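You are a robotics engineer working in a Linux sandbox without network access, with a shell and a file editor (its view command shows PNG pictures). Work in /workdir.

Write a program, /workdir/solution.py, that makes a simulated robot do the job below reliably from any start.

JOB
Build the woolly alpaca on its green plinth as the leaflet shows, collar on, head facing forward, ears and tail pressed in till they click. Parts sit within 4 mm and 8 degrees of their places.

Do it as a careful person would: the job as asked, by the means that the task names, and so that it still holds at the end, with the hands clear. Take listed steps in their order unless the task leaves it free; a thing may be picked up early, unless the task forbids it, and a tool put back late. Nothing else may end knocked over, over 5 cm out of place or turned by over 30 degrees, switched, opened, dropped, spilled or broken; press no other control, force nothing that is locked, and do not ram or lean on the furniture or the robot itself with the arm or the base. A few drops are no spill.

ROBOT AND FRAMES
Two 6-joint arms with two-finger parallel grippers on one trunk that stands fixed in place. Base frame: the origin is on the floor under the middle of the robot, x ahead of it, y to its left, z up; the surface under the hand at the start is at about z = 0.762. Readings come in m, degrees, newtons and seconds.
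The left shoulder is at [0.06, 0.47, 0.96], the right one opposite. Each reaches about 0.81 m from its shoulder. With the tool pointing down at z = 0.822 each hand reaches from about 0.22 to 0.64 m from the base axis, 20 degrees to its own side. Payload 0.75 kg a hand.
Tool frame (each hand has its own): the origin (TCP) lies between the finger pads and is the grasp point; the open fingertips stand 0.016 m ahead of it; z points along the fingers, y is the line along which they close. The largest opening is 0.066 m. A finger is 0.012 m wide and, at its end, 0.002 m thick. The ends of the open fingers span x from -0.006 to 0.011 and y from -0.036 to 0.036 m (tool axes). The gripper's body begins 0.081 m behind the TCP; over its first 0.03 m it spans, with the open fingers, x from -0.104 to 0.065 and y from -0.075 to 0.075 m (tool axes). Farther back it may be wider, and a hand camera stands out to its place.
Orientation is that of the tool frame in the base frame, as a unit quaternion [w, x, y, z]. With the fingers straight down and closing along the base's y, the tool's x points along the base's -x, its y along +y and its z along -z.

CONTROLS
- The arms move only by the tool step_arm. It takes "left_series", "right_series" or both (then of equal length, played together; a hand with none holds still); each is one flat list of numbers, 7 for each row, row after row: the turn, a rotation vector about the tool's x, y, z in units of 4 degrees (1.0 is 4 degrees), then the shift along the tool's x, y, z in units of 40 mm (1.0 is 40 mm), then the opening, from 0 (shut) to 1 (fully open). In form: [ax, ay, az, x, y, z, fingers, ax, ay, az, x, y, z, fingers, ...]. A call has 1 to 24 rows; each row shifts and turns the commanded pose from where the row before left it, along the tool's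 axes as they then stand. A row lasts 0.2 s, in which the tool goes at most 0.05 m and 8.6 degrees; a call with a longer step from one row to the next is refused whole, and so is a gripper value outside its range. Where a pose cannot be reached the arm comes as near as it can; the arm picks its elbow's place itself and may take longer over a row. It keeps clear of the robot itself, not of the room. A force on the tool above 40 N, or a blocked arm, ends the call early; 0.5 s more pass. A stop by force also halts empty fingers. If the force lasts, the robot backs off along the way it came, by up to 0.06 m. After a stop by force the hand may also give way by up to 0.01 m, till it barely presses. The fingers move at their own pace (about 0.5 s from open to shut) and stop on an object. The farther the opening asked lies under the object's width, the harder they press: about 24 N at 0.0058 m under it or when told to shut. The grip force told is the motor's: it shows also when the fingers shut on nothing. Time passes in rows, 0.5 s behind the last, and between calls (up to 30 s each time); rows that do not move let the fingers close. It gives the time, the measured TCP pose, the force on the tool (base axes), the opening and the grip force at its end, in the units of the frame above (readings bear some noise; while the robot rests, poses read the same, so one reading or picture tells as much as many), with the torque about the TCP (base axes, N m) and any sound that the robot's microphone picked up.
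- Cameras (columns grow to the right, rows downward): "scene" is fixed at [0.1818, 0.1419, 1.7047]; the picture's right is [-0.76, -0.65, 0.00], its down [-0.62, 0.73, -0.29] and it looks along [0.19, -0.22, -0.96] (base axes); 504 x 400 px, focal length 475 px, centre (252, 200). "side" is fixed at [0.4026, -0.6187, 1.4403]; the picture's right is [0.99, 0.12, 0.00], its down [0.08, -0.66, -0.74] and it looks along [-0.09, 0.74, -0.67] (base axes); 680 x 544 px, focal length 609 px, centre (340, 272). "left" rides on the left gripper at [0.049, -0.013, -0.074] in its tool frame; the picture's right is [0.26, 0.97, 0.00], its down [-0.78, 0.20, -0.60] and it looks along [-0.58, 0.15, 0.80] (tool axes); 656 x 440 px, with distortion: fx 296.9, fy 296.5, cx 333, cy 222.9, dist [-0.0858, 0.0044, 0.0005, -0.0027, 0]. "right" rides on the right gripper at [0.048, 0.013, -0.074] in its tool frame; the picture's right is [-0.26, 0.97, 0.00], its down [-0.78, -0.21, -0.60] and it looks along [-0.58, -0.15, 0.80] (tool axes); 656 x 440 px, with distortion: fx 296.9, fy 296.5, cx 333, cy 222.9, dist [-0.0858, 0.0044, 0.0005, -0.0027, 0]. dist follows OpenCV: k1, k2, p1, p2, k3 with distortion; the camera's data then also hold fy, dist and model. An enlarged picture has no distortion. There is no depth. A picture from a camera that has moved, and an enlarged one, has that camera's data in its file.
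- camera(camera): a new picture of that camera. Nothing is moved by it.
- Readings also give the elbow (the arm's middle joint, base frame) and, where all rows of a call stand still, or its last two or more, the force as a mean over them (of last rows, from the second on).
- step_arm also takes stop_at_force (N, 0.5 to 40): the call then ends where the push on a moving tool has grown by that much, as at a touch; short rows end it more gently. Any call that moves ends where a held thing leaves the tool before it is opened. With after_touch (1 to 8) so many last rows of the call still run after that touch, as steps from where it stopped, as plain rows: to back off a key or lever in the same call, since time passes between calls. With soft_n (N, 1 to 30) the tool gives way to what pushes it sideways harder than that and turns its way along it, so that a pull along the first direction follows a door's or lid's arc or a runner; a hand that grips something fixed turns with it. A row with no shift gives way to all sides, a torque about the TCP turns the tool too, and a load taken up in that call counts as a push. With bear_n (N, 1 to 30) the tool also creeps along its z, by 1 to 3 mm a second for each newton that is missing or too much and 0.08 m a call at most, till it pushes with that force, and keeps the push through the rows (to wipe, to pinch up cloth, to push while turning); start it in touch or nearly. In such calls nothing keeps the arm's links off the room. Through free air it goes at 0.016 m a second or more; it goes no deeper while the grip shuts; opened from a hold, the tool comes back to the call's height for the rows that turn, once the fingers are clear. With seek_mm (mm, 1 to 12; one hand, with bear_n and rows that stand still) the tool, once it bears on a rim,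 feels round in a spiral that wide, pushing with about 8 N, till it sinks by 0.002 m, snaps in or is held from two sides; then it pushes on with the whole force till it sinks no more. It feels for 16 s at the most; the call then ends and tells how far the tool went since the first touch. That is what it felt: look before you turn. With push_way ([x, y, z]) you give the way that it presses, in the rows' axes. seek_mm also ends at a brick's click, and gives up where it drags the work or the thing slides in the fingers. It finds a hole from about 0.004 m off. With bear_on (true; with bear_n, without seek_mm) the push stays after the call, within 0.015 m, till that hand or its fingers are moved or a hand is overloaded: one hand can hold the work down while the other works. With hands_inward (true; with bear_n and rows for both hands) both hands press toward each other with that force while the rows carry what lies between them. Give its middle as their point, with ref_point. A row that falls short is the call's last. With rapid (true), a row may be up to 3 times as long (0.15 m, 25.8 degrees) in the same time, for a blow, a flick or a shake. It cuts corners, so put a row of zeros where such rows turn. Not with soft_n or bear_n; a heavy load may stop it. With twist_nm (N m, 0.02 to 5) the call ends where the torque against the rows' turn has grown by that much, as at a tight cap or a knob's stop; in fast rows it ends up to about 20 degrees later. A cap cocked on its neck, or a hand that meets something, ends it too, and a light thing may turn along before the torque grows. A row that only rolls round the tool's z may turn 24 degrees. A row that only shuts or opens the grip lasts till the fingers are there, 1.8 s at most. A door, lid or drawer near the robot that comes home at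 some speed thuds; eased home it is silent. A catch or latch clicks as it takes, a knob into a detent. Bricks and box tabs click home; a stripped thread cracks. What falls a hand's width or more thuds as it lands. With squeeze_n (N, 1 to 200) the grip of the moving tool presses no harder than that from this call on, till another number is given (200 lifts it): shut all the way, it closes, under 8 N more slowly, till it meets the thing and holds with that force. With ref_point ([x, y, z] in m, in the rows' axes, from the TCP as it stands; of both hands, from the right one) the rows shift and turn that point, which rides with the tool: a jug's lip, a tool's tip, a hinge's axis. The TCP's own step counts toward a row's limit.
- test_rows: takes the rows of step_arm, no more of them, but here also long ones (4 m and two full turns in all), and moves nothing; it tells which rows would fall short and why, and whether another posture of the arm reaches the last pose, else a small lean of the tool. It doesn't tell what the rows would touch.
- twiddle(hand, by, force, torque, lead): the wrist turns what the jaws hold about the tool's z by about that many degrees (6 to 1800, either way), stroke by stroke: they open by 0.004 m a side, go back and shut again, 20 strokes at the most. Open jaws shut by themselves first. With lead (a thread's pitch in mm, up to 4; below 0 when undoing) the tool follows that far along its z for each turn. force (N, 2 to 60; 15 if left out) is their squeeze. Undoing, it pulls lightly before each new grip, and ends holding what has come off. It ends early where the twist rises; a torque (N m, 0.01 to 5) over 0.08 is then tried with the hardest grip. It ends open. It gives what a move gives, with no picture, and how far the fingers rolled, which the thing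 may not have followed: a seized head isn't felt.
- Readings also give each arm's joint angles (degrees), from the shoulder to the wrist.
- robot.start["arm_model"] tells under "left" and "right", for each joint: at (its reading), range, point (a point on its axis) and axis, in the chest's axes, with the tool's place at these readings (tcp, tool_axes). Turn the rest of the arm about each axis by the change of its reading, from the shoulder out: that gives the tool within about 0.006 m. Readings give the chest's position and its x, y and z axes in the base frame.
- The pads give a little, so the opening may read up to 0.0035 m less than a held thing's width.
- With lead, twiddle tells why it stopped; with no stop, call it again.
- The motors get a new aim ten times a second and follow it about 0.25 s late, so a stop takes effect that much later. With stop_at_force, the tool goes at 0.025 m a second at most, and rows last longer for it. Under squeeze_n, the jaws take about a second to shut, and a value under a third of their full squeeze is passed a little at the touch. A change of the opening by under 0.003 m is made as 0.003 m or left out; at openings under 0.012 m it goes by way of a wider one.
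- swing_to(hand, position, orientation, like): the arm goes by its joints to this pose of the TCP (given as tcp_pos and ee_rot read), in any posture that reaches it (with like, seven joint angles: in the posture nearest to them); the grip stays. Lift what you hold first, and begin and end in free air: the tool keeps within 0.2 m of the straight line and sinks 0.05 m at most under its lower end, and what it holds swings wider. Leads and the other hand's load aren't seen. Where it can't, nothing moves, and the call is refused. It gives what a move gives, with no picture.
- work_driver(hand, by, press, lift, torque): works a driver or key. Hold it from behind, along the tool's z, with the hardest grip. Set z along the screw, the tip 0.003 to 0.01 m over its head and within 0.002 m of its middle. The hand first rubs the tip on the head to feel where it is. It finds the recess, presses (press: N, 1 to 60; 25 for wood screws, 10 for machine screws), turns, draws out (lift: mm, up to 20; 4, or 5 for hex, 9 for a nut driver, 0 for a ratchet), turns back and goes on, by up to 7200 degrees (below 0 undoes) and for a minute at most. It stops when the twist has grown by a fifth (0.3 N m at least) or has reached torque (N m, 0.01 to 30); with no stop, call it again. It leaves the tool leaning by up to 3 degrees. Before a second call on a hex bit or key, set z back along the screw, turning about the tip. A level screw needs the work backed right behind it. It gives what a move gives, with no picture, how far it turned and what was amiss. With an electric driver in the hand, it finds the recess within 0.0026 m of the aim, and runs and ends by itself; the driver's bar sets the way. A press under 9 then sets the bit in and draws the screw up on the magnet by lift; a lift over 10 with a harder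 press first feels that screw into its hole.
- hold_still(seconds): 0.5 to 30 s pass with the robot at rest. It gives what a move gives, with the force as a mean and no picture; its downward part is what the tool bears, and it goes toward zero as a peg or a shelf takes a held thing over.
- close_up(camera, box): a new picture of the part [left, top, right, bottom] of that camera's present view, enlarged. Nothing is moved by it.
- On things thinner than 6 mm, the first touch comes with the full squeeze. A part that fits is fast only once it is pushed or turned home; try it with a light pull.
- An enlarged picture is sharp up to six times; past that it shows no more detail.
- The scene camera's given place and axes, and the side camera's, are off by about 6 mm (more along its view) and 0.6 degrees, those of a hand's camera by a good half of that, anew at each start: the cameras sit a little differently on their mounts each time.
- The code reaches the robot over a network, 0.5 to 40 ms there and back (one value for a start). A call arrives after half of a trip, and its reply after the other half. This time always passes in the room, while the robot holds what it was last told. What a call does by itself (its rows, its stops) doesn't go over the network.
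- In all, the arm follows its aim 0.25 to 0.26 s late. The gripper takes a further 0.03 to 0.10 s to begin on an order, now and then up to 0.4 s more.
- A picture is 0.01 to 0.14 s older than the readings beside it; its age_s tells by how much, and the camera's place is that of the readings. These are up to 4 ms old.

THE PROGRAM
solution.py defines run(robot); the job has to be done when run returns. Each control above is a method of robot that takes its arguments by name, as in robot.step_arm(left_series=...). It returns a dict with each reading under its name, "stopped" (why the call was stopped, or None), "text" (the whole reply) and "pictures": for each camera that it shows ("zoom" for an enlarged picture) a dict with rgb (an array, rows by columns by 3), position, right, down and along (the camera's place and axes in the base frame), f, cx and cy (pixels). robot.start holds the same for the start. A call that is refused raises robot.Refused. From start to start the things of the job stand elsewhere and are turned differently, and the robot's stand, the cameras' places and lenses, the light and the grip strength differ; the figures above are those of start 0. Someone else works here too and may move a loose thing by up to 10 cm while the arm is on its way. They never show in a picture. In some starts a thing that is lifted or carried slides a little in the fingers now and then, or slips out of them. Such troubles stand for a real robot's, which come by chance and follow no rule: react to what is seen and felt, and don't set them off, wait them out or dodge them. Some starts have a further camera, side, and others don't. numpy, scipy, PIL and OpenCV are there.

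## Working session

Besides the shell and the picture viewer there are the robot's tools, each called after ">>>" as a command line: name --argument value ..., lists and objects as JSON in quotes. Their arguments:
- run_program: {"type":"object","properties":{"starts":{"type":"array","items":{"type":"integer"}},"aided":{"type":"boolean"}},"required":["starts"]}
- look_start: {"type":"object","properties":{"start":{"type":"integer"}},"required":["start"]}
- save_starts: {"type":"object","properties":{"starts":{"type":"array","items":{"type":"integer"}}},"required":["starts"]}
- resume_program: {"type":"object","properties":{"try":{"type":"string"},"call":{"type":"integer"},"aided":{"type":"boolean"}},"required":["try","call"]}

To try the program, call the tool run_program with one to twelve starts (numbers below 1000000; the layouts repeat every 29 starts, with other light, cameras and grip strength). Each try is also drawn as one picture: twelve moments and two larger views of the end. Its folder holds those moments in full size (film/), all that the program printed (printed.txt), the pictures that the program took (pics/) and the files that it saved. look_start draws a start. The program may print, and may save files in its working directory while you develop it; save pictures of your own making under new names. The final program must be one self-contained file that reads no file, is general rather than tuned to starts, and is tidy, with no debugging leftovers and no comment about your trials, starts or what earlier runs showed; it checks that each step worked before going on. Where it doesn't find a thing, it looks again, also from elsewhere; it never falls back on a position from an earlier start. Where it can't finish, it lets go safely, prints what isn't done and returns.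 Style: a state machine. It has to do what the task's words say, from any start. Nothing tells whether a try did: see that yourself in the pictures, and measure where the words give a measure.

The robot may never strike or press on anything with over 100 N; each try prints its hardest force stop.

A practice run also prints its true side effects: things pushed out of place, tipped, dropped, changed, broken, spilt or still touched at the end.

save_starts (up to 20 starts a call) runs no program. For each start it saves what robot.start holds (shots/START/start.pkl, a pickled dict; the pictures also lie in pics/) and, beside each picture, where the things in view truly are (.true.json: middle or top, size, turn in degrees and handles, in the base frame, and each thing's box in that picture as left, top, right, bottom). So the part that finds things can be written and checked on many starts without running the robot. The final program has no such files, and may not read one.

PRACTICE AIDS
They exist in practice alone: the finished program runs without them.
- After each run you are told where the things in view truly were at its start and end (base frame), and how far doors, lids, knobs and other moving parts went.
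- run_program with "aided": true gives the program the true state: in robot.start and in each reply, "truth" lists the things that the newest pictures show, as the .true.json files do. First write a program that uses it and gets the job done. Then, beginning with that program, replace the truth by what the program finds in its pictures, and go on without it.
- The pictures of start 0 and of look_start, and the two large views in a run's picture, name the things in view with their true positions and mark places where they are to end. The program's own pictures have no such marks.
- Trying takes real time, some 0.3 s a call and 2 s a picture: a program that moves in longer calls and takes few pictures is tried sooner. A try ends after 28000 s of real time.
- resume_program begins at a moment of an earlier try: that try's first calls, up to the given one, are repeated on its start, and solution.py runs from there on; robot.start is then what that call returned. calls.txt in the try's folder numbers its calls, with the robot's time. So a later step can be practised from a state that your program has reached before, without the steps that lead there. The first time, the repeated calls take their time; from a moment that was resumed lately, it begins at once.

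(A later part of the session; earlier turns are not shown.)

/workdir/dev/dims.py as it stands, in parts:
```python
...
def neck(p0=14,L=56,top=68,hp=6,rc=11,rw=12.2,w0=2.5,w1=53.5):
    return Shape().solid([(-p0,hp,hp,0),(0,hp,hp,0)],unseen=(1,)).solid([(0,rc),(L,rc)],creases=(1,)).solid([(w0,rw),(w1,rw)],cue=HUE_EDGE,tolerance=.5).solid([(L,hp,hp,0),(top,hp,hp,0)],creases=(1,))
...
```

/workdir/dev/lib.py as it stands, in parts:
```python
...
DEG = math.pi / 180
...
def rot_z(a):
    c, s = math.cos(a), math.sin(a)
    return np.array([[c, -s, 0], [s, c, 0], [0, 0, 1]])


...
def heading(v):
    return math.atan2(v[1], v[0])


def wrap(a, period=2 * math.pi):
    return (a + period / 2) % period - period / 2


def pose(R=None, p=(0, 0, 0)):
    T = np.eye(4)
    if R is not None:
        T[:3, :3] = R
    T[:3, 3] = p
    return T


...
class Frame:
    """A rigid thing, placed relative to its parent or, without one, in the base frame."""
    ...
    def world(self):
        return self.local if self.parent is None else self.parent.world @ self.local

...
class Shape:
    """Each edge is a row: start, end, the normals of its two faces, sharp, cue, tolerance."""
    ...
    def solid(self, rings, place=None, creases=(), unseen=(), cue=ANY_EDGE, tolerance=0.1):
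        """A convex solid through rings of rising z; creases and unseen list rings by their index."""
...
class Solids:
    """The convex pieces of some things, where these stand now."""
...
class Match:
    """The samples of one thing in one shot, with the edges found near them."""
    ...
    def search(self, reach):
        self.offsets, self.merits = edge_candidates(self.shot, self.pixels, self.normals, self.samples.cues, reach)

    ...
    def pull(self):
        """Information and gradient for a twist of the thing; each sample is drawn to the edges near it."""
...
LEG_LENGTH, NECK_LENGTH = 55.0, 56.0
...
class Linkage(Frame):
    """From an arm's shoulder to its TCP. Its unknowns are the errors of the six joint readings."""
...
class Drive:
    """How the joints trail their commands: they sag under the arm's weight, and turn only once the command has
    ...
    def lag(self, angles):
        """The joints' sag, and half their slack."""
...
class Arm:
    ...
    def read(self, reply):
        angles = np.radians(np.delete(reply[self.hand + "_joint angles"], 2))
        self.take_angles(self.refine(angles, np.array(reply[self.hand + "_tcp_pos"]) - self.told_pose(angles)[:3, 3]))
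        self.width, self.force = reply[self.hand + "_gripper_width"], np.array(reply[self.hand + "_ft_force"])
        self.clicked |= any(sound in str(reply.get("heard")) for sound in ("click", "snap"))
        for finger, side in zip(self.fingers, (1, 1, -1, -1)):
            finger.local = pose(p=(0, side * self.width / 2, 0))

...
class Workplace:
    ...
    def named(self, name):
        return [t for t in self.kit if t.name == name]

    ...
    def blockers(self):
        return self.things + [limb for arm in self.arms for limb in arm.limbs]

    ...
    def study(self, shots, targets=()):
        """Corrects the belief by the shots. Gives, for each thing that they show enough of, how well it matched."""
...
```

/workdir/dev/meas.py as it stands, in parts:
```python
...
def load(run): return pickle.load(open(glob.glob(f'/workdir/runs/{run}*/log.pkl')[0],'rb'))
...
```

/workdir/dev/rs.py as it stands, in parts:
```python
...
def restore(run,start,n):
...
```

View /workdir/m.png

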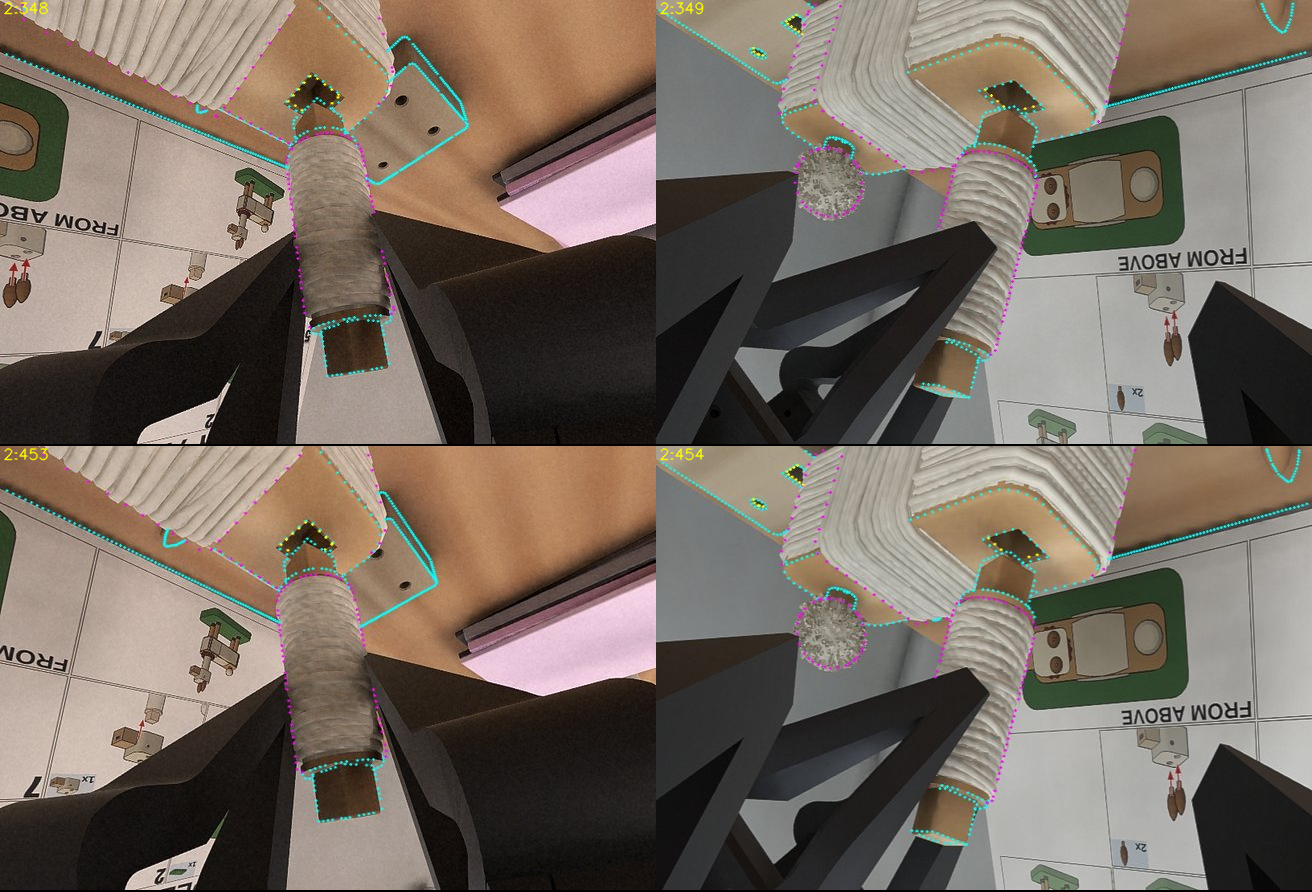

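```bash
cd /workdir && cat dev/truth.py; cat > /tmp/a.py <<'E'
exec(open('/workdir/dev/rs.py').read())
import re
pegs=(Shape().solid([(z, 5.8, 5.8, 0) for z in (-14, 0)], unseen=(1,), tolerance=0.15).solid([(z, 5.8, 5.8, 0) for z in (NECK_LENGTH, 68)], creases=(1,), tolerance=0.15))
def scan(w,shots,neck):
    out=[];base=neck.local
    pf=Frame('pegs',parent=neck,shape=pegs)
    for a in np.arange(-45,45,3):
        neck.local=base@pose(rot_z(a*DEG));S=Solids(w.blockers());tot=n=0
        for s in shots:
            m=Match(s,pf,S)
            if m.count<5: continue
            m.search(4);m.blur=0.9;m.pull();tot+=m.agree*m.count;n+=m.count
        out.append(tot/(n+3))
    neck.local=base;return np.array(out),n
for run,st in [(16,2),(16,0),(16,1),(16,5),(16,6),(16,7),(16,9),(15,1),(15,3)]:
    ns=[int(m.group(1)) for m in re.finditer(r'study \[(\d+)[^\]]*\][^\n]*\*neck',open(f'/workdir/runs/{run:03d}_start{st}/trace.txt').read())]
    for n in [n for n in ns if n>100][:5]:
        job,w,shots,targets=restore(run,st,n)
        if len(targets)>3: continue
        w.study(shots,targets);neck=w.named('neck')[0]
        tr=[x for x in job.truth if x['name']=='alpaca neck']
        if not tr: continue
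        err=np.degrees(wrap(tr[0]['yaw']*DEG-heading(neck.world[:3,0]),math.pi/2))
        sc,c=scan(w,shots,neck);k=np.argmax(sc);far=[v for j,v in enumerate(sc) if min(abs(j-k),30-abs(j-k))>2]
        print(run,st,n,len(shots),'true %.0f best %d  %.2f at0 %.2f rival %.2f n%d'%(err,-45+3*k,sc[k],sc[15],max(far),c))
E
python3 /tmp/a.py
```

```text
NM={'alpaca plinth':('plinth',(0,0,11)),'parts rack':('parts rack',(0,0,12)),'leg rack':('leg rack',(0,0,12)),'alpaca leg':('leg',(0,0,25)),'alpaca body':('body',(0,0,22)),'alpaca neck':('neck',(0,0,27)),'alpaca head':('head',(10,0,16)),'beaded collar':('collar',(0,0,5.5)),'alpaca ear':('ear',(0,0,10)),'pompom tail':('tail',(0,0,8))}
ZZ={'plinth':0,'parts rack':0,'leg rack':0,'leg':24,'body':2.3,'neck':14,'head':0,'collar':0}
def from_truth(T):
    out=[]
    for t in T:
        R=rot_z(t['yaw']*DEG)
        if t['name'] in NM:
            n,c=NM[t['name']]
            if n not in ZZ: R=R@rot_y(t['tilt']*DEG)
            p=np.array(t['centre'])-R@np.array(c)*MM
            if n in ZZ: p[2]=TABLE_Z+ZZ[n]*MM
            out.append(Frame(n,pose(R,p),None,SHAPES[n]))
        elif 'leaflet' in t['name']:
            R=rot_z((t['yaw']+90)*DEG);p=np.array(t['centre'])-R[:,0]*.0965;p[2]=TABLE_Z
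            out.append(Frame('leaflet',pose(R,p),None,SHAPES['leaflet']))
        elif t['name']=='folder' and t['centre'][2]>.805:
            out.append(Frame('clutter',pose(R,t['centre']),None,Shape().boxes((-48,-170,170,-135,135),(5,-170,170,-135,135))))
    return out
16 2 305 1 true 1 best 3  0.79 at0 0.79 rival 0.74 n62
16 2 311 1 true 10 best 9  0.87 at0 0.81 rival 0.85 n65
16 2 318 1 true 12 best 12  0.86 at0 0.79 rival 0.82 n73
16 2 321 2 true 12 best 18  0.83 at0 0.76 rival 0.82 n135
16 2 324 2 true 12 best -3  0.81 at0 0.79 rival 0.80 n145
16 0 373 1 true 2 best 3  0.81 at0 0.79 rival 0.70 n87
16 0 378 1 true 1 best -3  0.81 at0 0.79 rival 0.68 n74
16 0 388 1 true 1 best 3  0.87 at0 0.86 rival 0.80 n92
16 1 337 1 true -1 best -3  0.88 at0 0.84 rival 0.74 n78
16 1 342 1 true -1 best -3  0.84 at0 0.84 rival 0.63 n69
16 1 352 1 true -1 best -3  0.88 at0 0.86 rival 0.73 n80
16 1 355 2 true -4 best -6  0.76 at0 0.75 rival 0.74 n150
16 1 359 2 true -4 best -6  0.78 at0 0.78 rival 0.76 n158
16 5 413 1 true -0 best -3  0.77 at0 0.74 rival 0.67 n69
16 5 418 1 true 0 best 3  0.92 at0 0.88 rival 0.74 n68
16 5 429 1 true -1 best 3  0.86 at0 0.83 rival 0.71 n79
16 5 433 2 true -1 best 3  0.87 at0 0.86 rival 0.82 n143
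16 5 436 2 true -1 best 3  0.76 at0 0.75 rival 0.72 n142
16 6 356 1 true -1 best -3  0.79 at0 0.78 rival 0.74 n67
16 6 361 1 true -1 best 6  0.83 at0 0.83 rival 0.82 n66
16 6 370 1 true -2 best 0  0.89 at0 0.89 rival 0.71 n76
16 6 373 2 true -3 best -3  0.80 at0 0.78 rival 0.78 n160
16 6 376 2 true -3 best 3  0.82 at0 0.81 rival 0.78 n176
16 7 325 1 true -1 best 0  0.69 at0 0.69 rival 0.52 n69
16 7 331 1 true -3 best 0  0.72 at0 0.72 rival 0.56 n68
16 7 340 1 true -2 best 0  0.89 at0 0.89 rival 0.76 n76
16 7 343 2 true -2 best -3  0.85 at0 0.84 rival 0.75 n151
16 7 347 2 true -2 best -3  0.79 at0 0.79 rival 0.74 n153
16 9 312 1 true 2 best 3  0.63 at0 0.61 rival 0.61 n69
16 9 317 1 true 2 best -3  0.75 at0 0.74 rival 0.71 n65
16 9 325 1 true 2 best 3  0.87 at0 0.87 rival 0.84 n75
16 9 328 2 true 2 best 3  0.80 at0 0.79 rival 0.75 n142
16 9 331 2 true 2 best -9  0.80 at0 0.78 rival 0.79 n154
15 1 346 1 true -1 best 0  0.84 at0 0.84 rival 0.61 n69
15 1 351 1 true -1 best 3  0.83 at0 0.80 rival 0.81 n70
15 1 361 1 true -1 best 0  0.88 at0 0.88 rival 0.56 n80
15 1 364 2 true -0 best 0  0.80 at0 0.80 rival 0.69 n148
15 1 369 2 true -0 best 0  0.80 at0 0.80 rival 0.75 n158
15 3 344 1 true 1 best 3  0.72 at0 0.72 rival 0.68 n62
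15 3 350 1 true 2 best -9  0.86 at0 0.82 rival 0.82 n61
15 3 357 1 true 3 best 6  0.87 at0 0.85 rival 0.86 n73
15 3 360 2 true 2 best 3  0.85 at0 0.84 rival 0.81 n135
15 3 363 2 true 2 best 3  0.80 at0 0.80 rival 0.77 n145
```

```bash
cd /workdir && awk -F'[][]' '$2>=302 && $2<=315' runs/016_start2/trace.txt | cut -c1-170; cat > /tmp/a.py <<'E'
exec(open('/workdir/dev/rs.py').read())
L=load('016_start2');last=None
for i in range(1,320):
    t=[(x['centre'],x['yaw'],x['tilt']) for x in L[i-1][2]['truth'] if x['name']=='alpaca neck']
    if t and t!=last: print(i,t);last=t
E
python3 /tmp/a.py; awk -F'[][]' '$2>=255 && $2<=310' runs/016_start0/trace.txt | cut -c1-190
```

```text
[302] study [301, 302] *tail=0.57 [-0.  -0.1 -0.   0.   0.  -0.2] [-0.2 -0.1 -0.2 -0.  -0.  -0.2] 0.5s
[302] RESULT tail True [-0.  0.  0.] 0.00 click True misses 0
[302] == CHOOSE
[302] PLAN neck right to neck [40.  0. 44.] tilt 38 open 46 w 24 0.5s
[302] == REACH
[304] travel right [  42.   28.   93.   29.   84. -130.] err [ 0.  -0.2  0.1 -0.3  0.1  0.2] 0.5s
[305] study [305] *neck=0.88 [ 0.3 -0.3  0.   0.  -0.   0.3] 0.0s
[306]   n None [  0.3   0.7 -12. ] -> [ 0.2  1.2 -0.3  0.3  0.2  0.2] F [1. 0. 2.]
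[307]   n None [  0.2   1.2 -12. ] -> [-0.7  0.5 -0.2  0.3  0.3  0.2] F [2. 0. 1.]
[308]   n None [ -0.7   0.5 -12. ] -> [ 0.5 -0.2 -0.7 -0.2  0.   0. ] F [0. 0. 1.]
[309]   n None [  0.5  -0.2 -12. ] -> [ 0.1  0.  -0.  -0.1  0.1 -0. ] F [1. 0. 1.]
[310]   n None [ 0.1  0.  -7.9] -> [-0.4 -0.4 -0.3  0.1 -0.  -0.1] F [-3. -2.  1.]
[310] settle True 5 [  0.3   0.7 -54.6] -> [-0.4 -0.4 -0.3  0.1 -0.  -0.1]
[311] study [311] *neck=0.87 [  0.7  -0.6  -0.1   0.    0.1 -11.4] 0.2s
[312]   n None [ 0.7  0.2 -6. ] -> [ 0.1  0.3 -0.   0.2  0.1 -0.2] F [ 3.  4. -2.]
[312] settle True 1 [ 0.7  0.2 -6. ] -> [ 0.1  0.3 -0.   0.2  0.1 -0.2]
[313]   n 0 [ 0.1  0.3 -4. ] -> [ 1.2  0.7  0.3  0.2 -0.3 -0.1] F [-0. -1.  1.]
[314]   n 0 [ 1.2  0.7 -1.7] -> [-0.1 -0.2 -0.2  0.2  0.2  0.2] F [-0.  1. -0.]
[314] settle True 2 [ 0.1  0.3 -6. ] -> [-0.1 -0.2 -0.2  0.2  0.2  0.2]
[314] == TAKE
[315] grip 0.00 21.90
1 [([0.272, -0.141, 0.803], 107.0, 0)]
315 [([0.272, -0.14, 0.803], 107.0, 0)]
316 [([0.273, -0.14, 0.808], 107.0, 0)]
317 [([0.273, -0.138, 0.868], 107.0, 0)]
319 [([0.274, -0.138, 0.869], 107.0, 0)]
[255] study [254, 255] *plinth=0.89 *body=0.86 [-0.  -0.2 -0.   0.   0.   0.1] [ 0.2 -0.2 -0.6 -0.2 -0.3 -0.1] 0.1s
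[255] RESULT body True [-0.1  0.2 -0.5] 0.43 click False misses 0
[255] == CHOOSE
[255] PLAN tail right to table [422.  97. 769.] tilt 45 open 47 w 25 8.6s
[255] == REACH
[256] travel right [34. 53. 51. 14. 83.  2.] err [ 0.1 -0.5  1.   0.1 -0.6 -0.1] 0.2s
[257] study [257] *tail=0.66 [-1.2  0.9  1.7  0.9  6.8 -1.5] 0.3s
[258]   n None [  0.6   0.8 -12. ] -> [-0.1 -0.   0.  -0.1 -0.   0.2] F [-6. -5.  0.]
[259]   n None [ -0.1  -0.  -12. ] -> [ 0.1 -0.9  0.8 -0.2  0.1  0.1] F [1. 0. 2.]
[260]   n None [ 0.1 -0.9 -7.2] -> [-1.2 -0.3  0.1 -0.1  0.3 -0. ] F [-3. -3.  1.]
[260] settle True 3 [  0.6   0.8 -32. ] -> [-1.2 -0.3  0.1 -0.1  0.3 -0. ]
[261] study [261] *tail=0.67 [ 0.1  0.1  0.   0.1 -0.4 -0.3] 0.2s
[262]   n None [-1.6 -0.  -5.3] -> [ 0.8  0.6 -0.4  0.   0.   0. ] F [ 8.  5. -2.]
[262] settle True 1 [-1.6 -0.  -5.3] -> [ 0.8  0.6 -0.4  0.   0.   0. ]
[263]   n 0 [ 0.8  0.6 -4. ] -> [ 0.4  0.  -1.7 -0.2  0.1  0.1] F [-6. -4.  1.]
[264]   n 0 [ 0.4  0.  -4. ] -> [ 0.4 -0.  -2.8 -0.1  0.1  0.2] F [-7. -4.  3.]
[265]   n 0 [ 0.4 -0.  -2.8] -> [ 0.4 -0.  -2.9 -0.   0.   0.3] F [-7. -5.  2.]
[266]   n 0 [ 0.4 -0.  -2.9] -> [ 0.3 -0.  -2.9 -0.   0.1  0.3] F [-7. -4.  2.]
[267]   n 0 [ 0.3 -0.  -2.9] -> [ 0.3 -0.1 -2.9 -0.   0.1  0.3] F [-6. -5.  3.]
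[267] settle False 5 [ 0.8  0.6 -6.4] -> [ 0.3 -0.1 -2.9 -0.   0.1  0.3]
[267] == RECOVER
[268]   n 0 [0. 0. 6.] -> [-0.8 -0.8 -1.1 -0.2  0.  -0.1] F [ 2.  1. -2.]
[269]   n 0 [-0.8 -0.8  4.9] -> [ 0.7  0.  -0.8 -0.2  0.   0. ] F [ 7.  5. -2.]
[270] == SURVEY
[285] study [285] *plinth=0.97 *leg rack=0.93 *parts rack=0.86 *head=0.93 *collar=0.88 *neck=0.89 *tail=0.72 *ear=0.59 *ear=0.65 [-0.  -0.2 -0.1 -0.1  0.1  0. ] [ 0.2 -0.3 -0.4 -0.1 -1.8  0.
[285] == CHOOSE
[285] PLAN tail right to table [424.  90. 769.] tilt -48 open 47 w 25 7.0s
[285] == REACH
[286] travel right [ 39.  58.  44.   0.  90. 150.] err [ 0.2 -0.2  0.6  0.1 -0.4 -0.2] 0.1s
[287] study [287] *tail=0.50 [-1.1  1.4  2.3  1.7  8.6 -2.9] 0.3s
[288] == CHOOSE
[288] PLAN tail right to table [422.  97. 769.] tilt -48 open 47 w 25 8.3s
[288] == REACH
[289] travel right [ 37.  64.  32.   8.  99. 151.] err [-0.2 -0.2  0.2 -0.1 -0.   0. ] 0.0s
[290] study [290] collar=0.55 *tail=0.57 [ 0.   0.1  0.2 -0.  -0.3  0. ] 0.3s
[291]   n None [ -1.5   1.4 -12. ] -> [ 1.8 -0.1  1.3 -0.  -0.5  0.1] F [1. 1. 2.]
[292]   n None [ 1.8 -0.1 -8.3] -> [ 0.7  0.5 -0.6  0.  -0.   0.2] F [ 0. -0.  2.]
[292] settle True 2 [ -1.5   1.4 -21.5] -> [ 0.7  0.5 -0.6  0.  -0.   0.2]
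[293] study [293] *tail=0.49 [-1.6 -0.3 -0.7 -1.6 -2.8  3.3] 0.4s
[293] == RECOVER
[294]   n 0 [0. 0. 6.] -> [ 0.1  0.4 -1.5  0.1  0.  -0.2] F [ 4.  2. -2.]
[295]   n 0 [0.1 0.4 4.5] -> [-1.7 -0.9 -3.7 -0.4  0.6 -0.1] F [10.  6. -2.]
[296] == SURVEY
[310] study [310] *plinth=0.97 *leg rack=0.92 *parts rack=0.89 *head=0.93 *collar=0.86 *neck=0.90 *tail=0.73 *ear=0.59 *ear=0.67 [-0.  -0.1 -0.1 -0.2  0.3 -0.1] [ 0.6  0.4 -1.2  0.2 -5.8  6.
[310] == CHOOSE
[310] PLAN tail right to tail [-46.   0.  44.] tilt -38 open 47 w 25 1.6s
[310] == REACH
```

```bash
cd /workdir && awk -F'[][]' '$2>=470 && $2<=495' runs/016_start7/trace.txt | grep -v "  n " | cut -c1-170; echo; awk -F'[][]' '$2>=280 && $2<=356' runs/016_start5/trace.txt | cut -c1-150 | head -70; awk -F'[][]' '$2>=42 && $2<=58' runs/016_start6/trace.txt | cut -c1-150
```

```text
[470] study [469, 470] *plinth=0.86 *head=0.94 [ 0.2  0.1  0.  -0.   0.   0. ] [ 0.1  0.6 -0.6 -2.2  0.5  3.5] 0.1s
[470] RESULT head True [ 0.4  0.  -0.6] 3.83 click False misses 0
[470] == CHOOSE
[470] PLAN ear right to ear [-5. 10. 32.] tilt 82 open 34 w 12 1.6s
[470] == REACH
[472] travel right [  39.   27.  105.    4.   67. -166.] err [ 0.   0.3 -0.4 -0.1  0.3  0.2] 0.0s
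[473] study [473] *ear=0.68 [  0.5   2.7   3.   15.7 -23.3  13.6] 0.3s
[474] == CHOOSE
[474] PLAN ear right to ear [-5. 10. 32.] tilt 90 open 34 w 12 1.7s
[474] == REACH
[475] travel right [ 52.  23. 110.  -2.  37.   5.] err [ 0.3 -0.1  0.2 -0.5  0.1  0.6] 0.0s
[476] study [476] *ear=0.83 [ 0.   0.5  1.3 -4.1  3.8 -2.9] 0.0s
[478] settle True 2 [  2.1   1.4 -20.3] -> [-1.   0.2 -2.   0.   0.1  0.2]
[479] study [479] parts rack=0.34 *ear=0.90 [ 1.1  1.5  1.3 -1.6  1.6 -0.4] 0.1s
[480] == CHOOSE
[480] PLAN ear right to ear [-5. 10. 32.] tilt 90 open 34 w 12 2.3s
[480] == REACH
[482] travel right [  48.   17.  121.  -16.   44. -158.] err [-0.1 -0.   0.3 -0.1 -0.2  0.5] 0.1s
[483] study [483] *ear=0.55 [-0.4  0.3 -0.3 -0.7  1.4  1.5] 0.2s
[484] socket ear False
[484] locate ear 3 0.73 True [ 319. -241.  768.] tilt 84
[484] == CHOOSE
[484] PLAN ear right to ear [-5. 10. 32.] tilt 75 open 34 w 12 1.9s
[484] == REACH
[485] travel right [  43.   12.  129.   -5.   29. -165.] err [-0.2 -0.  -0.1  0.4 -0.  -0.7] 0.0s
[486] study [486] *ear=0.72 [-0.4  1.  -1.9 -1.8  5.6  7.7] 0.4s
[487] == CHOOSE
[487] PLAN ear right to ear [-5. 10. 32.] tilt 98 open 34 w 12 1.9s
[487] == REACH
[489] travel right [ 52.  24. 109.  -3.  38.   9.] err [-0.1  0.1  0.1  0.1  0.1 -0.4] 0.0s
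[490] study [490] *ear=0.87 [-1.3 -1.4  0.1  0.  -0.  -0.2] 0.0s
[492] settle True 2 [ -0.2   0.2 -18.7] -> [ 0.3  0.8 -0.8  0.   0.   0.1]
[493] study [493] parts rack=0.55 *ear=0.89 [-0.  -0.1  0.1 -0.3  0.3  0.2] 0.0s
[494] settle True 1 [ 0.2  1.1 -6.5] -> [-0.5 -0.7 -0.2 -0.1 -0.   0.5]

[280] study [279, 280] *plinth=0.76 *body=0.85 [ 0.3 -0.2  0.3  0.  -0.1 -0.1] [ 0.1 -0.4 -0.5 -0.3 -0.2  0.1] 1.7s
[280] RESULT body True [ 0.1  0.1 -0.7] 0.39 click False misses 0
[280] == CHOOSE
[280] PLAN tail right to table [404.  64. 769.] tilt -56 open 47 w 25 6.0s
[280] == REACH
[281] travel right [  49.   26.  102.  -17.   60. -111.] err [ 0.1 -0.1  0.   0.  -0.2  0.1] 0.2s
[282] study [282] *tail=0.68 [-0.5 -0.2  0.7 -1.9  1.7 -1. ] 0.3s
[283]   n None [ -0.8  -1.7 -12. ] -> [ 0.7 -0.4 -0.1 -0.2  0.2 -0.2] F [-2. -2.  0.]
[284]   n None [  0.7  -0.4 -12. ] -> [-1.3 -1.1 -2.1 -0.1  0.5 -0. ] F [-1. -1.  1.]
[285]   n None [-1.3 -1.1 -9.9] -> [ 0.9  1.  -0.5  0.2  0.1  0. ] F [0. 0. 2.]
[285] settle True 3 [ -0.8  -1.7 -31.7] -> [ 0.9  1.  -0.5  0.2  0.1  0. ]
[286] study [286] *tail=0.57 [ 0.1 -0.   0.2 -0.6  0.4 -0. ] 0.2s
[287]   n None [ 0.6  0.5 -6.1] -> [ 1.3  1.7 -0.4  0.   0.1 -0.1] F [-3. -3.  1.]
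[288]   n None [ 1.3  1.7 -0.4] -> [-0.  -0.5  0.1 -0.5  0.5 -0.1] F [1. 2. 0.]
[288] settle True 2 [ 0.6  0.5 -6.1] -> [-0.  -0.5  0.1 -0.5  0.5 -0.1]
[289]   n 0 [-0.  -0.5 -4. ] -> [ 0.4  0.4 -0.7  0.   0.  -0.2] F [-2. -3.  1.]
[290]   n 0 [ 0.4  0.4 -2.6] -> [ 0.3 -0.1 -1.5  0.  -0.  -0.1] F [-4. -3.  5.]
[290] settle True 2 [-0.  -0.5 -5.9] -> [ 0.3 -0.1 -1.5  0.  -0.  -0.1]
[290] == TAKE
[291] grip 0.00 25.00
[292]   n 0 [0. 0. 5.] -> [-0.1  0.4 -1.7 -0.1  0.2  0. ] F [ 2.  3. -3.] h 7.0
[294] study [294] *tail=0.54 [ 2.6  2.1  1.7  8.5 -4.  -2. ] 0.4s
[294] == CARRY
[297] travel right [ 62.  55.  51. -18.  60.  89.] err [ 0.1 -0.5  0.9 -0.  -0.4  0.2] 0.5s
[297] == ALIGN
[298] study [298] *tail=0.54 [ -0.8  -4.1   1.9  -7.1   0.1 -15.4] 0.4s
[299] == CARRY
[300] travel right [ 62.  52.  56. -20.  55.  68.] err [-0.1 -0.  -0.2  0.5  0.1 -0.3] 0.0s
[300] == ALIGN
[301] study [301] *tail=0.56 [-0.1  0.2  0.2 -0.2  0.1 -0.4] 0.4s
[302]   n None [  0.3  -0.6 -12. ] -> [ 0.1 -0.7 -0.1 -0.3 -0.1 -0.1] F [-1. -2.  0.] h 35.0
[303]   n None [  0.1  -0.7 -12. ] -> [-0.2 -0.3 -1.3 -0.1 -0.3 -0.1] F [0. 0. 2.] h 24.3
[304]   n None [ -0.2  -0.3 -12. ] -> [-0.  -0.3 -0.7 -0.1 -0.3 -0.1] F [0. 1. 1.] h 13.0
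[305]   n None [-0.  -0.3 -9. ] -> [-0.  -0.4 -1.7 -0.2 -0.3 -0.1] F [-1. -0.  3.] h 5.7
[306]   n None [-0.  -0.4 -1.7] -> [-0.6 -1.1 -1.3  0.2 -0.3 -0.2] F [-4. -6.  3.] h 5.3
[307]   n None [-0.6 -1.1 -1.3] -> [-1.  -1.4 -1.4 -0.4 -0.  -0.2] F [ 3.  5. -2.] h 5.4
[308]   n None [-1.  -1.4 -1.4] -> [-1.1 -1.4 -1.6 -0.4  0.  -0.2] F [ 3.  5. -1.] h 5.6
[309]   n None [-1.1 -1.4 -1.6] -> [-0.9 -0.7 -1.4 -0.4  0.  -0.1] F [ 4.  6. -2.] h 5.4
[310]   n None [-0.9 -0.7 -1.4] -> [-1.  -0.6 -1.7 -0.5  0.1 -0.2] F [ 3.  7. -1.] h 5.7
[311]   n None [-1.  -0.6 -1.7] -> [-0.8 -0.2 -1.7 -0.3  0.1 -0.1] F [-2. -4.  3.] h 5.7
[312]   n None [-0.8 -0.2 -1.7] -> [-0.8 -0.1 -1.6 -0.2  0.1 -0.2] F [-3. -6.  4.] h 5.6
[312] settle True 11 [  0.3  -0.6 -42.9] -> [-0.8 -0.1 -1.6 -0.2  0.1 -0.2]
[312] == INSERT
[313]   n 0.00 [-0.8 -0.1 -2.2] -> [-0.8 -0.2 -2.2 -0.3  0.  -0.1] F [-3. -6.  4.] h 5.6
[314]   n 0.80 [-0.8 -0.2 -2.2] -> [-1.  -0.1 -2.3 -0.3  0.  -0.1] F [ 1.  2. -0.] h 5.7
[315]   n 1.60 [-1.  -0.1 -2.2] -> [-0.9 -0.2 -2.1 -0.3 -0.2 -0.2] F [-4. -4.  5.] h 5.6
[316]   n 0 [-0.9 -0.2  4. ] -> [-0.3  1.9  4.   0.4 -0.6 -0.1] F [ 1.  1. -1.] h 5.6
[317]   n 0 [-0.3  1.9  4. ] -> [-1.5  1.2  1.6  0.3 -0.3  0.2] F [-0.  1. -3.] h 8.0
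[317] settle True 2 [-0.9 -0.2  4. ] -> [-1.5  1.2  1.6  0.3 -0.3  0.2]
[317] == ALIGN
[318] study [318] *tail=0.64 [-0.4  0.  -1.2 -1.1  1.9 -0.1] 0.3s
[319]   n None [-1.   1.2 -3.1] -> [-2.1  0.4 -0.9  0.  -0.2  0.1] F [ 4.  5. -0.] h 4.9
[320]   n None [-2.1  0.4 -0.9] -> [-1.6  0.1 -0.9  0.  -0.3 -0.2] F [-0. -2.  0.] h 4.9
[321]   n None [-1.6  0.1 -0.9] -> [-1.5 -0.  -0.6  0.  -0.3 -0.3] F [-1. -2. -1.] h 4.6
[322]   n None [-1.5 -0.  -0.6] -> [-1.5 -0.  -0.7  0.1 -0.3 -0.2] F [-0. -0.  0.] h 4.7
[323]   n None [-1.5 -0.  -0.7] -> [-1.4 -0.1 -0.8  0.  -0.3 -0.3] F [-1. -2. -1.] h 4.8
[324]   n None [-1.4 -0.1 -0.8] -> [-1.2 -0.4 -0.8 -0.  -0.3 -0.2] F [ 1.  3. -0.] h 4.8
[325]   n None [-1.2 -0.4 -0.8] -> [-0.7 -0.8 -0.7 -0.  -0.4 -0.4] F [-0. -1.  0.] h 4.7
[326]   n None [-0.7 -0.8 -0.7] -> [-0.6 -0.8 -0.7 -0.2 -0.4 -0.6] F [ 3.  6. -1.] h 4.7
[326] settle True 8 [-1.   1.2 -3.1] -> [-0.6 -0.8 -0.7 -0.2 -0.4 -0.6]
[326] == INSERT
[327]   n 0.00 [-0.6 -0.8 -2.2] -> [-0.9 -0.9 -1.7 -0.4 -0.3 -0.7] F [-0.  1. 10.] h 4.2
[328]   n 0.80 [-0.9 -0.9 -2.2] -> [-0.7 -1.  -2.4 -0.2  0.2 -0.3] F [-3. -3.  6.] h 4.3
[329]   n 1.60 [-0.7 -1.  -2.2] -> [-0.8 -1.1 -2.  -0.3  0.4 -0.2] F [-0.  1. 10.] h 4.1
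[330]   n 0 [-0.8 -1.1  4. ] -> [ 0.7  0.9  1.2  0.3 -0.2 -0.2] F [ 1.  2. -3.] h 7.0
[330] settle True 1 [-0.8 -1.1  4. ] -> [ 0.7  0.9  1.2  0.3 -0.2 -0.2]
[330] == ALIGN
[331] study [331] *tail=0.66 [-0.9  0.6 -0.2  1.   1.5  4. ] 0.3s
[332]   n None [ 1.2  1.2 -2.6] -> [-1.2  0.9 -0.4 -0.1  0.  -0.4] F [-3. -7.  5.] h 4.4
[333]   n None [-1.2  0.9 -0.4] -> [-1.3  0.9 -0.4 -0.   0.1 -0.3] F [ 0. -0.  1.] h 4.4
[42] == CHOOSE
[42] PLAN leg right to leg [-40.  13.  22.] tilt 38 open 36 w 14 2.1s
[42] == REACH
[43] travel right [58. 50. 54.  1. 40. -1.] err [-0.1  0.1 -0.3  0.3  0.3 -0.3] 0.1s
[44] study [44] *leg rack=0.84 *leg=0.86 [-0.  -0.1  0.   0.  -0.  -0. ] [-0.  -0.1  0.1  0.   0.1 -0.3] 0.1s
[45]   n None [ -0.4  -0.3 -12. ] -> [-0.4 -0.2 -1.6 -0.2  0.  -0.3] F [0. 1. 1.]
[46]   n None [ -0.4  -0.2 -12. ] -> [ 0.2  0.7  0.4  0.2 -0.2 -0.3] F [0. 0. 1.]
[47]   n None [ 0.2  0.7 -9. ] -> [-0.3  0.2 -1.   0.1 -0.1 -0.2] F [1. 2. 2.]
[47] settle True 3 [ -0.4  -0.3 -31.8] -> [-0.3  0.2 -1.   0.1 -0.1 -0.2]
[48] study [48] *leg rack=0.87 *leg=0.88 [-0.  -0.1  0.   0.  -0.  -0. ] [ 0.1  0.  -0.1  0.1 -0.1 -0.3] 0.0s
[49]   n None [-0.   0.6 -6.9] -> [-0.3  0.1  0.6 -0.1 -0.1 -0.4] F [1. 2. 1.]
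[49] settle True 1 [-0.   0.6 -6.9] -> [-0.3  0.1  0.6 -0.1 -0.1 -0.4]
[50]   n 0 [-0.3  0.1 -4. ] -> [-0.3 -0.7 -0.4 -0.1 -0.3 -0.4] F [-4. -6.  0.]
[51]   n 0 [-0.3 -0.7 -1.8] -> [-0.3 -1.5 -2.4 -0.5 -0.3 -0.4] F [ 4.  7. -2.]
[52]   n 0 [-0.3 -1.5 -2.4] -> [-0.6 -1.2 -2.5 -0.3 -0.1 -0.5] F [ 4.  7. -1.]
[53]   n 0 [-0.6 -1.2 -2.5] -> [-0.6 -1.2 -2.6 -0.4 -0.1 -0.5] F [ 3.  7. -1.]
[54]   n 0 [-0.6 -1.2 -2.6] -> [-0.6 -1.2 -2.7 -0.3 -0.1 -0.5] F [ 5.  6. -1.]
[54] settle False 5 [-0.3  0.1 -5.4] -> [-0.6 -1.2 -2.7 -0.3 -0.1 -0.5]
[54] == RECOVER
[55]   n 0 [0. 0. 6.] -> [-0.1 -0.8  0.8 -0.1 -0.1 -0. ] F [ 2.  3. -2.]
[56]   n 0 [-0.1 -0.8  6. ] -> [ 0.2 -1.2  1.3 -0.3 -0.2  0. ] F [ 4.  6. -2.]
[57]   n 0 [ 0.2 -1.2  2.1] -> [ 0.4 -1.4  1.6 -0.3 -0.1 -0.1] F [ 4.  6. -3.]
[58]   n 0 [ 0.4 -1.4  1.6] -> [ 0.4 -1.4  1.5 -0.3 -0.1 -0.1] F [ 4.  6. -2.]
```

```bash
cd /workdir && cat > /tmp/a.py <<'E'
exec(open('/workdir/dev/rs.py').read())
for run,a,b in(('016_start6',47,59),('016_start5',303,327)):
    N=pickle.load(open(f'runs/{run}/nud.pkl','rb'))
    for i,(n,h,push,b4,c,tr,step,af,F) in enumerate(N):
        if a<=n<=b:
            L=Linkage(1 if h=='right' else -1,None);d=Drive(L);d.trim=tr;sag,slack=d.lag(b4)
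            print(n,push,'step',np.degrees(step)[1:5],'moved',np.degrees(af-b4)[1:5],'behind',np.degrees(c+sag-b4)[1:3],'slack',np.degrees(slack)[1:3],'trim',np.degrees(tr)[1:3],F.round())
    print(np.degrees(b4))
E
python3 /tmp/a.py
```

```text
47 None step [ 0.83  0.21  0.   -1.15] moved [ 0.78  0.11  0.   -0.99] behind [0.94 0.34] slack [0.91 0.42] trim [-0.   -0.04] [1. 2. 2.]
49 None step [ 0.46  0.67  0.24 -1.54] moved [ 0.55  0.62  0.22 -1.57] behind [1.   0.42] slack [0.92 0.42] trim [-0.02 -0.04] [1. 2. 1.]
50 0 step [ 0.42 -0.09  0.   -0.19] moved [ 0.53 -0.34  0.2  -0.14] behind [0.84 0.46] slack [0.91 0.42] trim [-0.01 -0.04] [-4. -6.  0.]
51 0 step [-0.08  0.58  0.   -0.6 ] moved [-0.02  0.06  0.3  -0.32] behind [ 0.81 -0.17] slack [0.92 0.42] trim [-0.01 -0.04] [ 4.  7. -2.]
52 0 step [-0.03  0.43 -0.28 -0.17] moved [-0.02  0.02 -0.2   0.02] behind [-0.97  0.94] slack [0.92 0.42] trim [-0.01 -0.04] [ 4.  7. -1.]
53 0 step [-0.04  0.52  0.   -0.32] moved [-0.01  0.   -0.    0.  ] behind [-0.92  0.84] slack [0.92 0.42] trim [-0.01 -0.04] [ 3.  7. -1.]
54 0 step [-0.03  0.52  0.   -0.33] moved [-0.02  0.02 -0.1  -0.01] behind [-0.95  0.94] slack [0.92 0.42] trim [-0.01 -0.04] [ 5.  6. -1.]
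55 0 step [-0.57 -0.05  0.    0.55] moved [-0.27 -0.52  0.2   0.8 ] behind [-0.93  0.92] slack [0.92 0.42] trim [-0.01 -0.04] [ 2.  3. -2.]
56 0 step [-0.82  0.51  0.    0.1 ] moved [-0.45  0.04  0.2   0.22] behind [-1.22  0.05] slack [0.92 0.42] trim [-0.01 -0.04] [ 4.  6. -2.]
57 0 step [-0.32  0.1  -0.45  0.4 ] moved [-0.05  0.01  0.1   0.02] behind [-1.28  0.89] slack [0.92 0.42] trim [-0.01 -0.04] [ 4.  6. -3.]
58 0 step [-0.26  0.08 -0.56  0.38] moved [-0.02  0.02 -0.   -0.01] behind [-1.18  0.51] slack [0.92 0.42] trim [-0.01 -0.04] [ 4.  6. -2.]
59 0 step [-0.24  0.07 -0.56  0.39] moved [-0.05  0.06 -0.   -0.02] behind [-1.16  0.49] slack [0.92 0.42] trim [-0.01 -0.04] [ 5.  6. -2.]
[ 50.49   9.98 115.07  25.7  -21.01 -20.4 ]
303 None step [ 1.07  0.3  -0.44 -1.09] moved [ 1.08 -0.01 -0.21 -0.8 ] behind [0.96 0.34] slack [0.96 0.34] trim [0.01 0.02] [0. 0. 2.]
304 None step [ 0.99  0.49 -0.39 -1.45] moved [ 1.06  0.21 -0.39 -1.18] behind [0.94 0.63] slack [0.96 0.34] trim [-0.01  0.01] [0. 1. 1.]
305 None step [ 0.79  0.28 -0.36 -1.05] moved [ 0.69  0.13 -0.2  -0.87] behind [0.9 0.6] slack [0.97 0.34] trim [-0.02  0.  ] [-1. -0.  3.]
306 None step [ 0.23 -0.17  0.    0.16] moved [ 0.46 -0.87  0.01  0.7 ] behind [1.05 0.48] slack [0.97 0.34] trim [-0.05 -0.  ] [-4. -6.  3.]
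307 None step [-0.33  0.98 -0.28 -0.83] moved [-0.3   0.71 -0.21 -0.99] behind [0.76 0.32] slack [0.97 0.34] trim [-0.05 -0.02] [ 3.  5. -2.]
308 None step [-0.15  0.53  0.   -0.17] moved [-0.02  0.01 -0.09  0.01] behind [-1.    0.58] slack [0.97 0.34] trim [-0.06 -0.05] [ 3.  5. -1.]
309 None step [-0.13  0.53  0.   -0.19] moved [-0.12  0.29 -0.1  -0.13] behind [-1.09  0.82] slack [0.96 0.35] trim [-0.06 -0.07] [ 4.  6. -2.]
310 None step [-0.12  0.51  0.   -0.37] moved [-0.13  0.24 -0.11 -0.24] behind [-0.97  0.56] slack [0.96 0.35] trim [-0.07 -0.09] [ 3.  7. -1.]
311 None step [ 0.22 -0.26  0.39  0.46] moved [ 0.02 -0.06  0.01  0.22] behind [-0.96  0.6 ] slack [0.95 0.35] trim [-0.08 -0.11] [-2. -4.  3.]
312 None step [ 0.22 -0.2   0.33  0.25] moved [ 0.05 -0.09  0.    0.13] behind [ 1.15 -0.55] slack [0.96 0.34] trim [-0.09 -0.13] [-3. -6.  4.]
313 0.0 step [ 0.24 -0.11  0.29  0.07] moved [ 0.   -0.02  0.09 -0.02] behind [ 1.11 -0.46] slack [0.96 0.34] trim [-0.1  -0.14] [-3. -6.  4.]
314 0.8 step [-0.    0.46  0.   -0.55] moved [-0.01 -0.   -0.    0.  ] behind [ 1.19 -0.43] slack [0.96 0.34] trim [-0.1  -0.14] [ 1.  2. -0.]
315 1.6 step [ 0.21 -0.07  0.34  0.05] moved [ 0.03 -0.11  0.41  0.07] behind [-0.87  0.88] slack [0.96 0.34] trim [-0.1  -0.14] [-4. -4.  5.]
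316 0 step [-0.48  0.07  0.4   0.48] moved [ 0.06 -0.31  0.29  1.01] behind [ 1.31 -0.15] slack [0.96 0.34] trim [-0.1  -0.14] [ 1.  1. -1.]
317 0 step [-0.43  0.25 -0.66 -0.27] moved [-0.06 -0.27 -0.39  0.21] behind [-1.5   0.71] slack [0.96 0.34] trim [-0.1  -0.14] [-0.  1. -3.]
319 None step [-1.07  3.54 -3.05 -4.2 ] moved [-0.82  2.86 -2.85 -3.73] behind [-1.33  0.83] slack [0.96 0.34] trim [-0.1  -0.14] [ 4.  5. -0.]
320 None step [0.   0.   0.84 0.  ] moved [-0.05  0.07  0.2  -0.11] behind [-1.09  0.82] slack [0.96 0.34] trim [-0.11 -0.15] [-0. -2.  0.]
321 None step [0.   0.   0.61 0.  ] moved [ 0.04 -0.01  0.   -0.02] behind [ 0.04 -0.06] slack [0.96 0.34] trim [-0.11 -0.14] [-1. -2. -1.]
322 None step [0.   0.   0.55 0.  ] moved [ 0.01 -0.04  0.01  0.05] behind [-0.04  0.02] slack [0.96 0.34] trim [-0.11 -0.14] [-0. -0.  0.]
323 None step [0.   0.   0.56 0.  ] moved [-0.01 -0.    0.    0.  ] behind [-0.01  0.04] slack [0.96 0.34] trim [-0.1  -0.15] [-1. -2. -1.]
324 None step [0.   0.   0.52 0.  ] moved [ 0.01 -0.03  0.1  -0.03] behind [0.01 0.01] slack [0.96 0.34] trim [-0.1  -0.15] [ 1.  3. -0.]
325 None step [0.   0.   0.41 0.  ] moved [ 0.01 -0.02  0.2  -0.02] behind [-0.01  0.03] slack [0.96 0.34] trim [-0.1  -0.15] [-0. -1.  0.]
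326 None step [-0.15  0.41  0.   -0.21] moved [-0.15  0.33 -0.   -0.39] behind [-0.01  0.03] slack [0.96 0.34] trim [-0.1  -0.15] [ 3.  6. -1.]
327 0.0 step [ 0.12  0.16  0.   -0.08] moved [-0.08  0.33 -0.12 -0.53] behind [-0.96  0.41] slack [0.96 0.34] trim [-0.1  -0.16] [-0.  1. 10.]
[ 55.78  29.64  91.4   15.4  -22.91 -14.2 ]
```

```bash
cd /workdir && cat > /tmp/a.py <<'E'
import json,glob
for n in range(29):
    T={}
    for f in glob.glob(f'/workdir/shots/{n}/**/*.true.json',recursive=True):
        d=json.load(open(f)); d=d if isinstance(d,list) else d.get('things',d)
        for t in d:
            if t['name'] in('alpaca ear','pompom tail'): T[tuple(t['centre'])]=(t['name'][-3:],t['tilt'],round(t['centre'][2]*1000-762),t.get('foot_top_z'))
    print(n,sorted((a,b,c) for a,b,c,d in T.values()),end=' | ')
E
python3 /tmp/a.py; cat dev/ed.py; ls dev/*.py | wc -l
```

```text
0 [('ail', 69, 9), ('ear', 90, 6), ('ear', 90, 6)] | 1 [('ail', 69, 9), ('ear', 90, 6), ('ear', 90, 6)] | 2 [('ail', 69, 9), ('ear', 90, 6), ('ear', 90, 6)] | 3 [('ail', 69, 9), ('ear', 90, 6), ('ear', 90, 6)] | 4 [('ail', 69, 9), ('ear', 90, 6), ('ear', 90, 6)] | 5 [('ail', 69, 9), ('ear', 90, 6), ('ear', 90, 6)] | 6 [('ail', 69, 9), ('ear', 90, 6), ('ear', 90, 6)] | 7 [('ail', 109, 14), ('ear', 90, 6), ('ear', 90, 6)] | 8 [('ail', 69, 9), ('ear', 90, 6), ('ear', 90, 6)] | 9 [('ail', 69, 9), ('ear', 90, 6), ('ear', 90, 17)] | 10 [('ail', 69, 9), ('ear', 90, 6), ('ear', 90, 6)] | 11 [('ail', 69, 9), ('ear', 90, 6), ('ear', 90, 6)] | 12 [('ail', 69, 9), ('ear', 90, 6), ('ear', 90, 6)] | 13 [('ail', 69, 9), ('ear', 90, 6), ('ear', 90, 6)] | 14 [('ail', 69, 9), ('ear', 90, 6), ('ear', 90, 6)] | 15 [('ail', 69, 9), ('ear', 90, 6), ('ear', 90, 6)] | 16 [('ail', 69, 9), ('ear', 90, 6), ('ear', 90, 6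)] | 17 [('ail', 16, 28), ('ear', 90, 6), ('ear', 90, 6)] | 18 [('ail', 69, 9), ('ear', 90, 6), ('ear', 90, 6)] | 19 [('ail', 69, 9), ('ear', 90, 6), ('ear', 90, 6)] | 20 [('ail', 69, 9), ('ear', 90, 6), ('ear', 90, 6)] | 21 [('ail', 69, 9), ('ear', 90, 6), ('ear', 90, 6)] | 22 [('ail', 69, 9), ('ear', 90, 6), ('ear', 90, 6)] | 23 [('ail', 69, 9), ('ear', 90, 6), ('ear', 90, 6)] | 24 [('ail', 69, 9), ('ear', 90, 6), ('ear', 90, 6)] | 25 [('ail', 69, 9), ('ear', 90, 6), ('ear', 90, 6)] | 26 [('ail', 69, 9), ('ear', 90, 6), ('ear', 90, 6)] | 27 [('ail', 69, 9), ('ear', 90, 6), ('ear', 90, 6)] | 28 [('ail', 69, 9), ('ear', 90, 6), ('ear', 90, 6)] | def sub(f,a,b,n=1):
    f='/workdir/'+f;s=open(f).read();assert s.count(a)>=1,(f,a);open(f,'w').write(s.replace(a,b) if n==0 else s.replace(a,b,n))
def between(f,a,b,new):
    f='/workdir/'+f;s=open(f).read();i=s.index(a);j=s.index(b,i) if b else len(s);open(f,'w').write(s[:i]+new+s[j:])
A,B,C,D,E,F,G,H=['src/'+n+'.py' for n in 'a_geometry b_vision c_parts d_arm e_plan f_search g_senses h_job'.split()]
40
```

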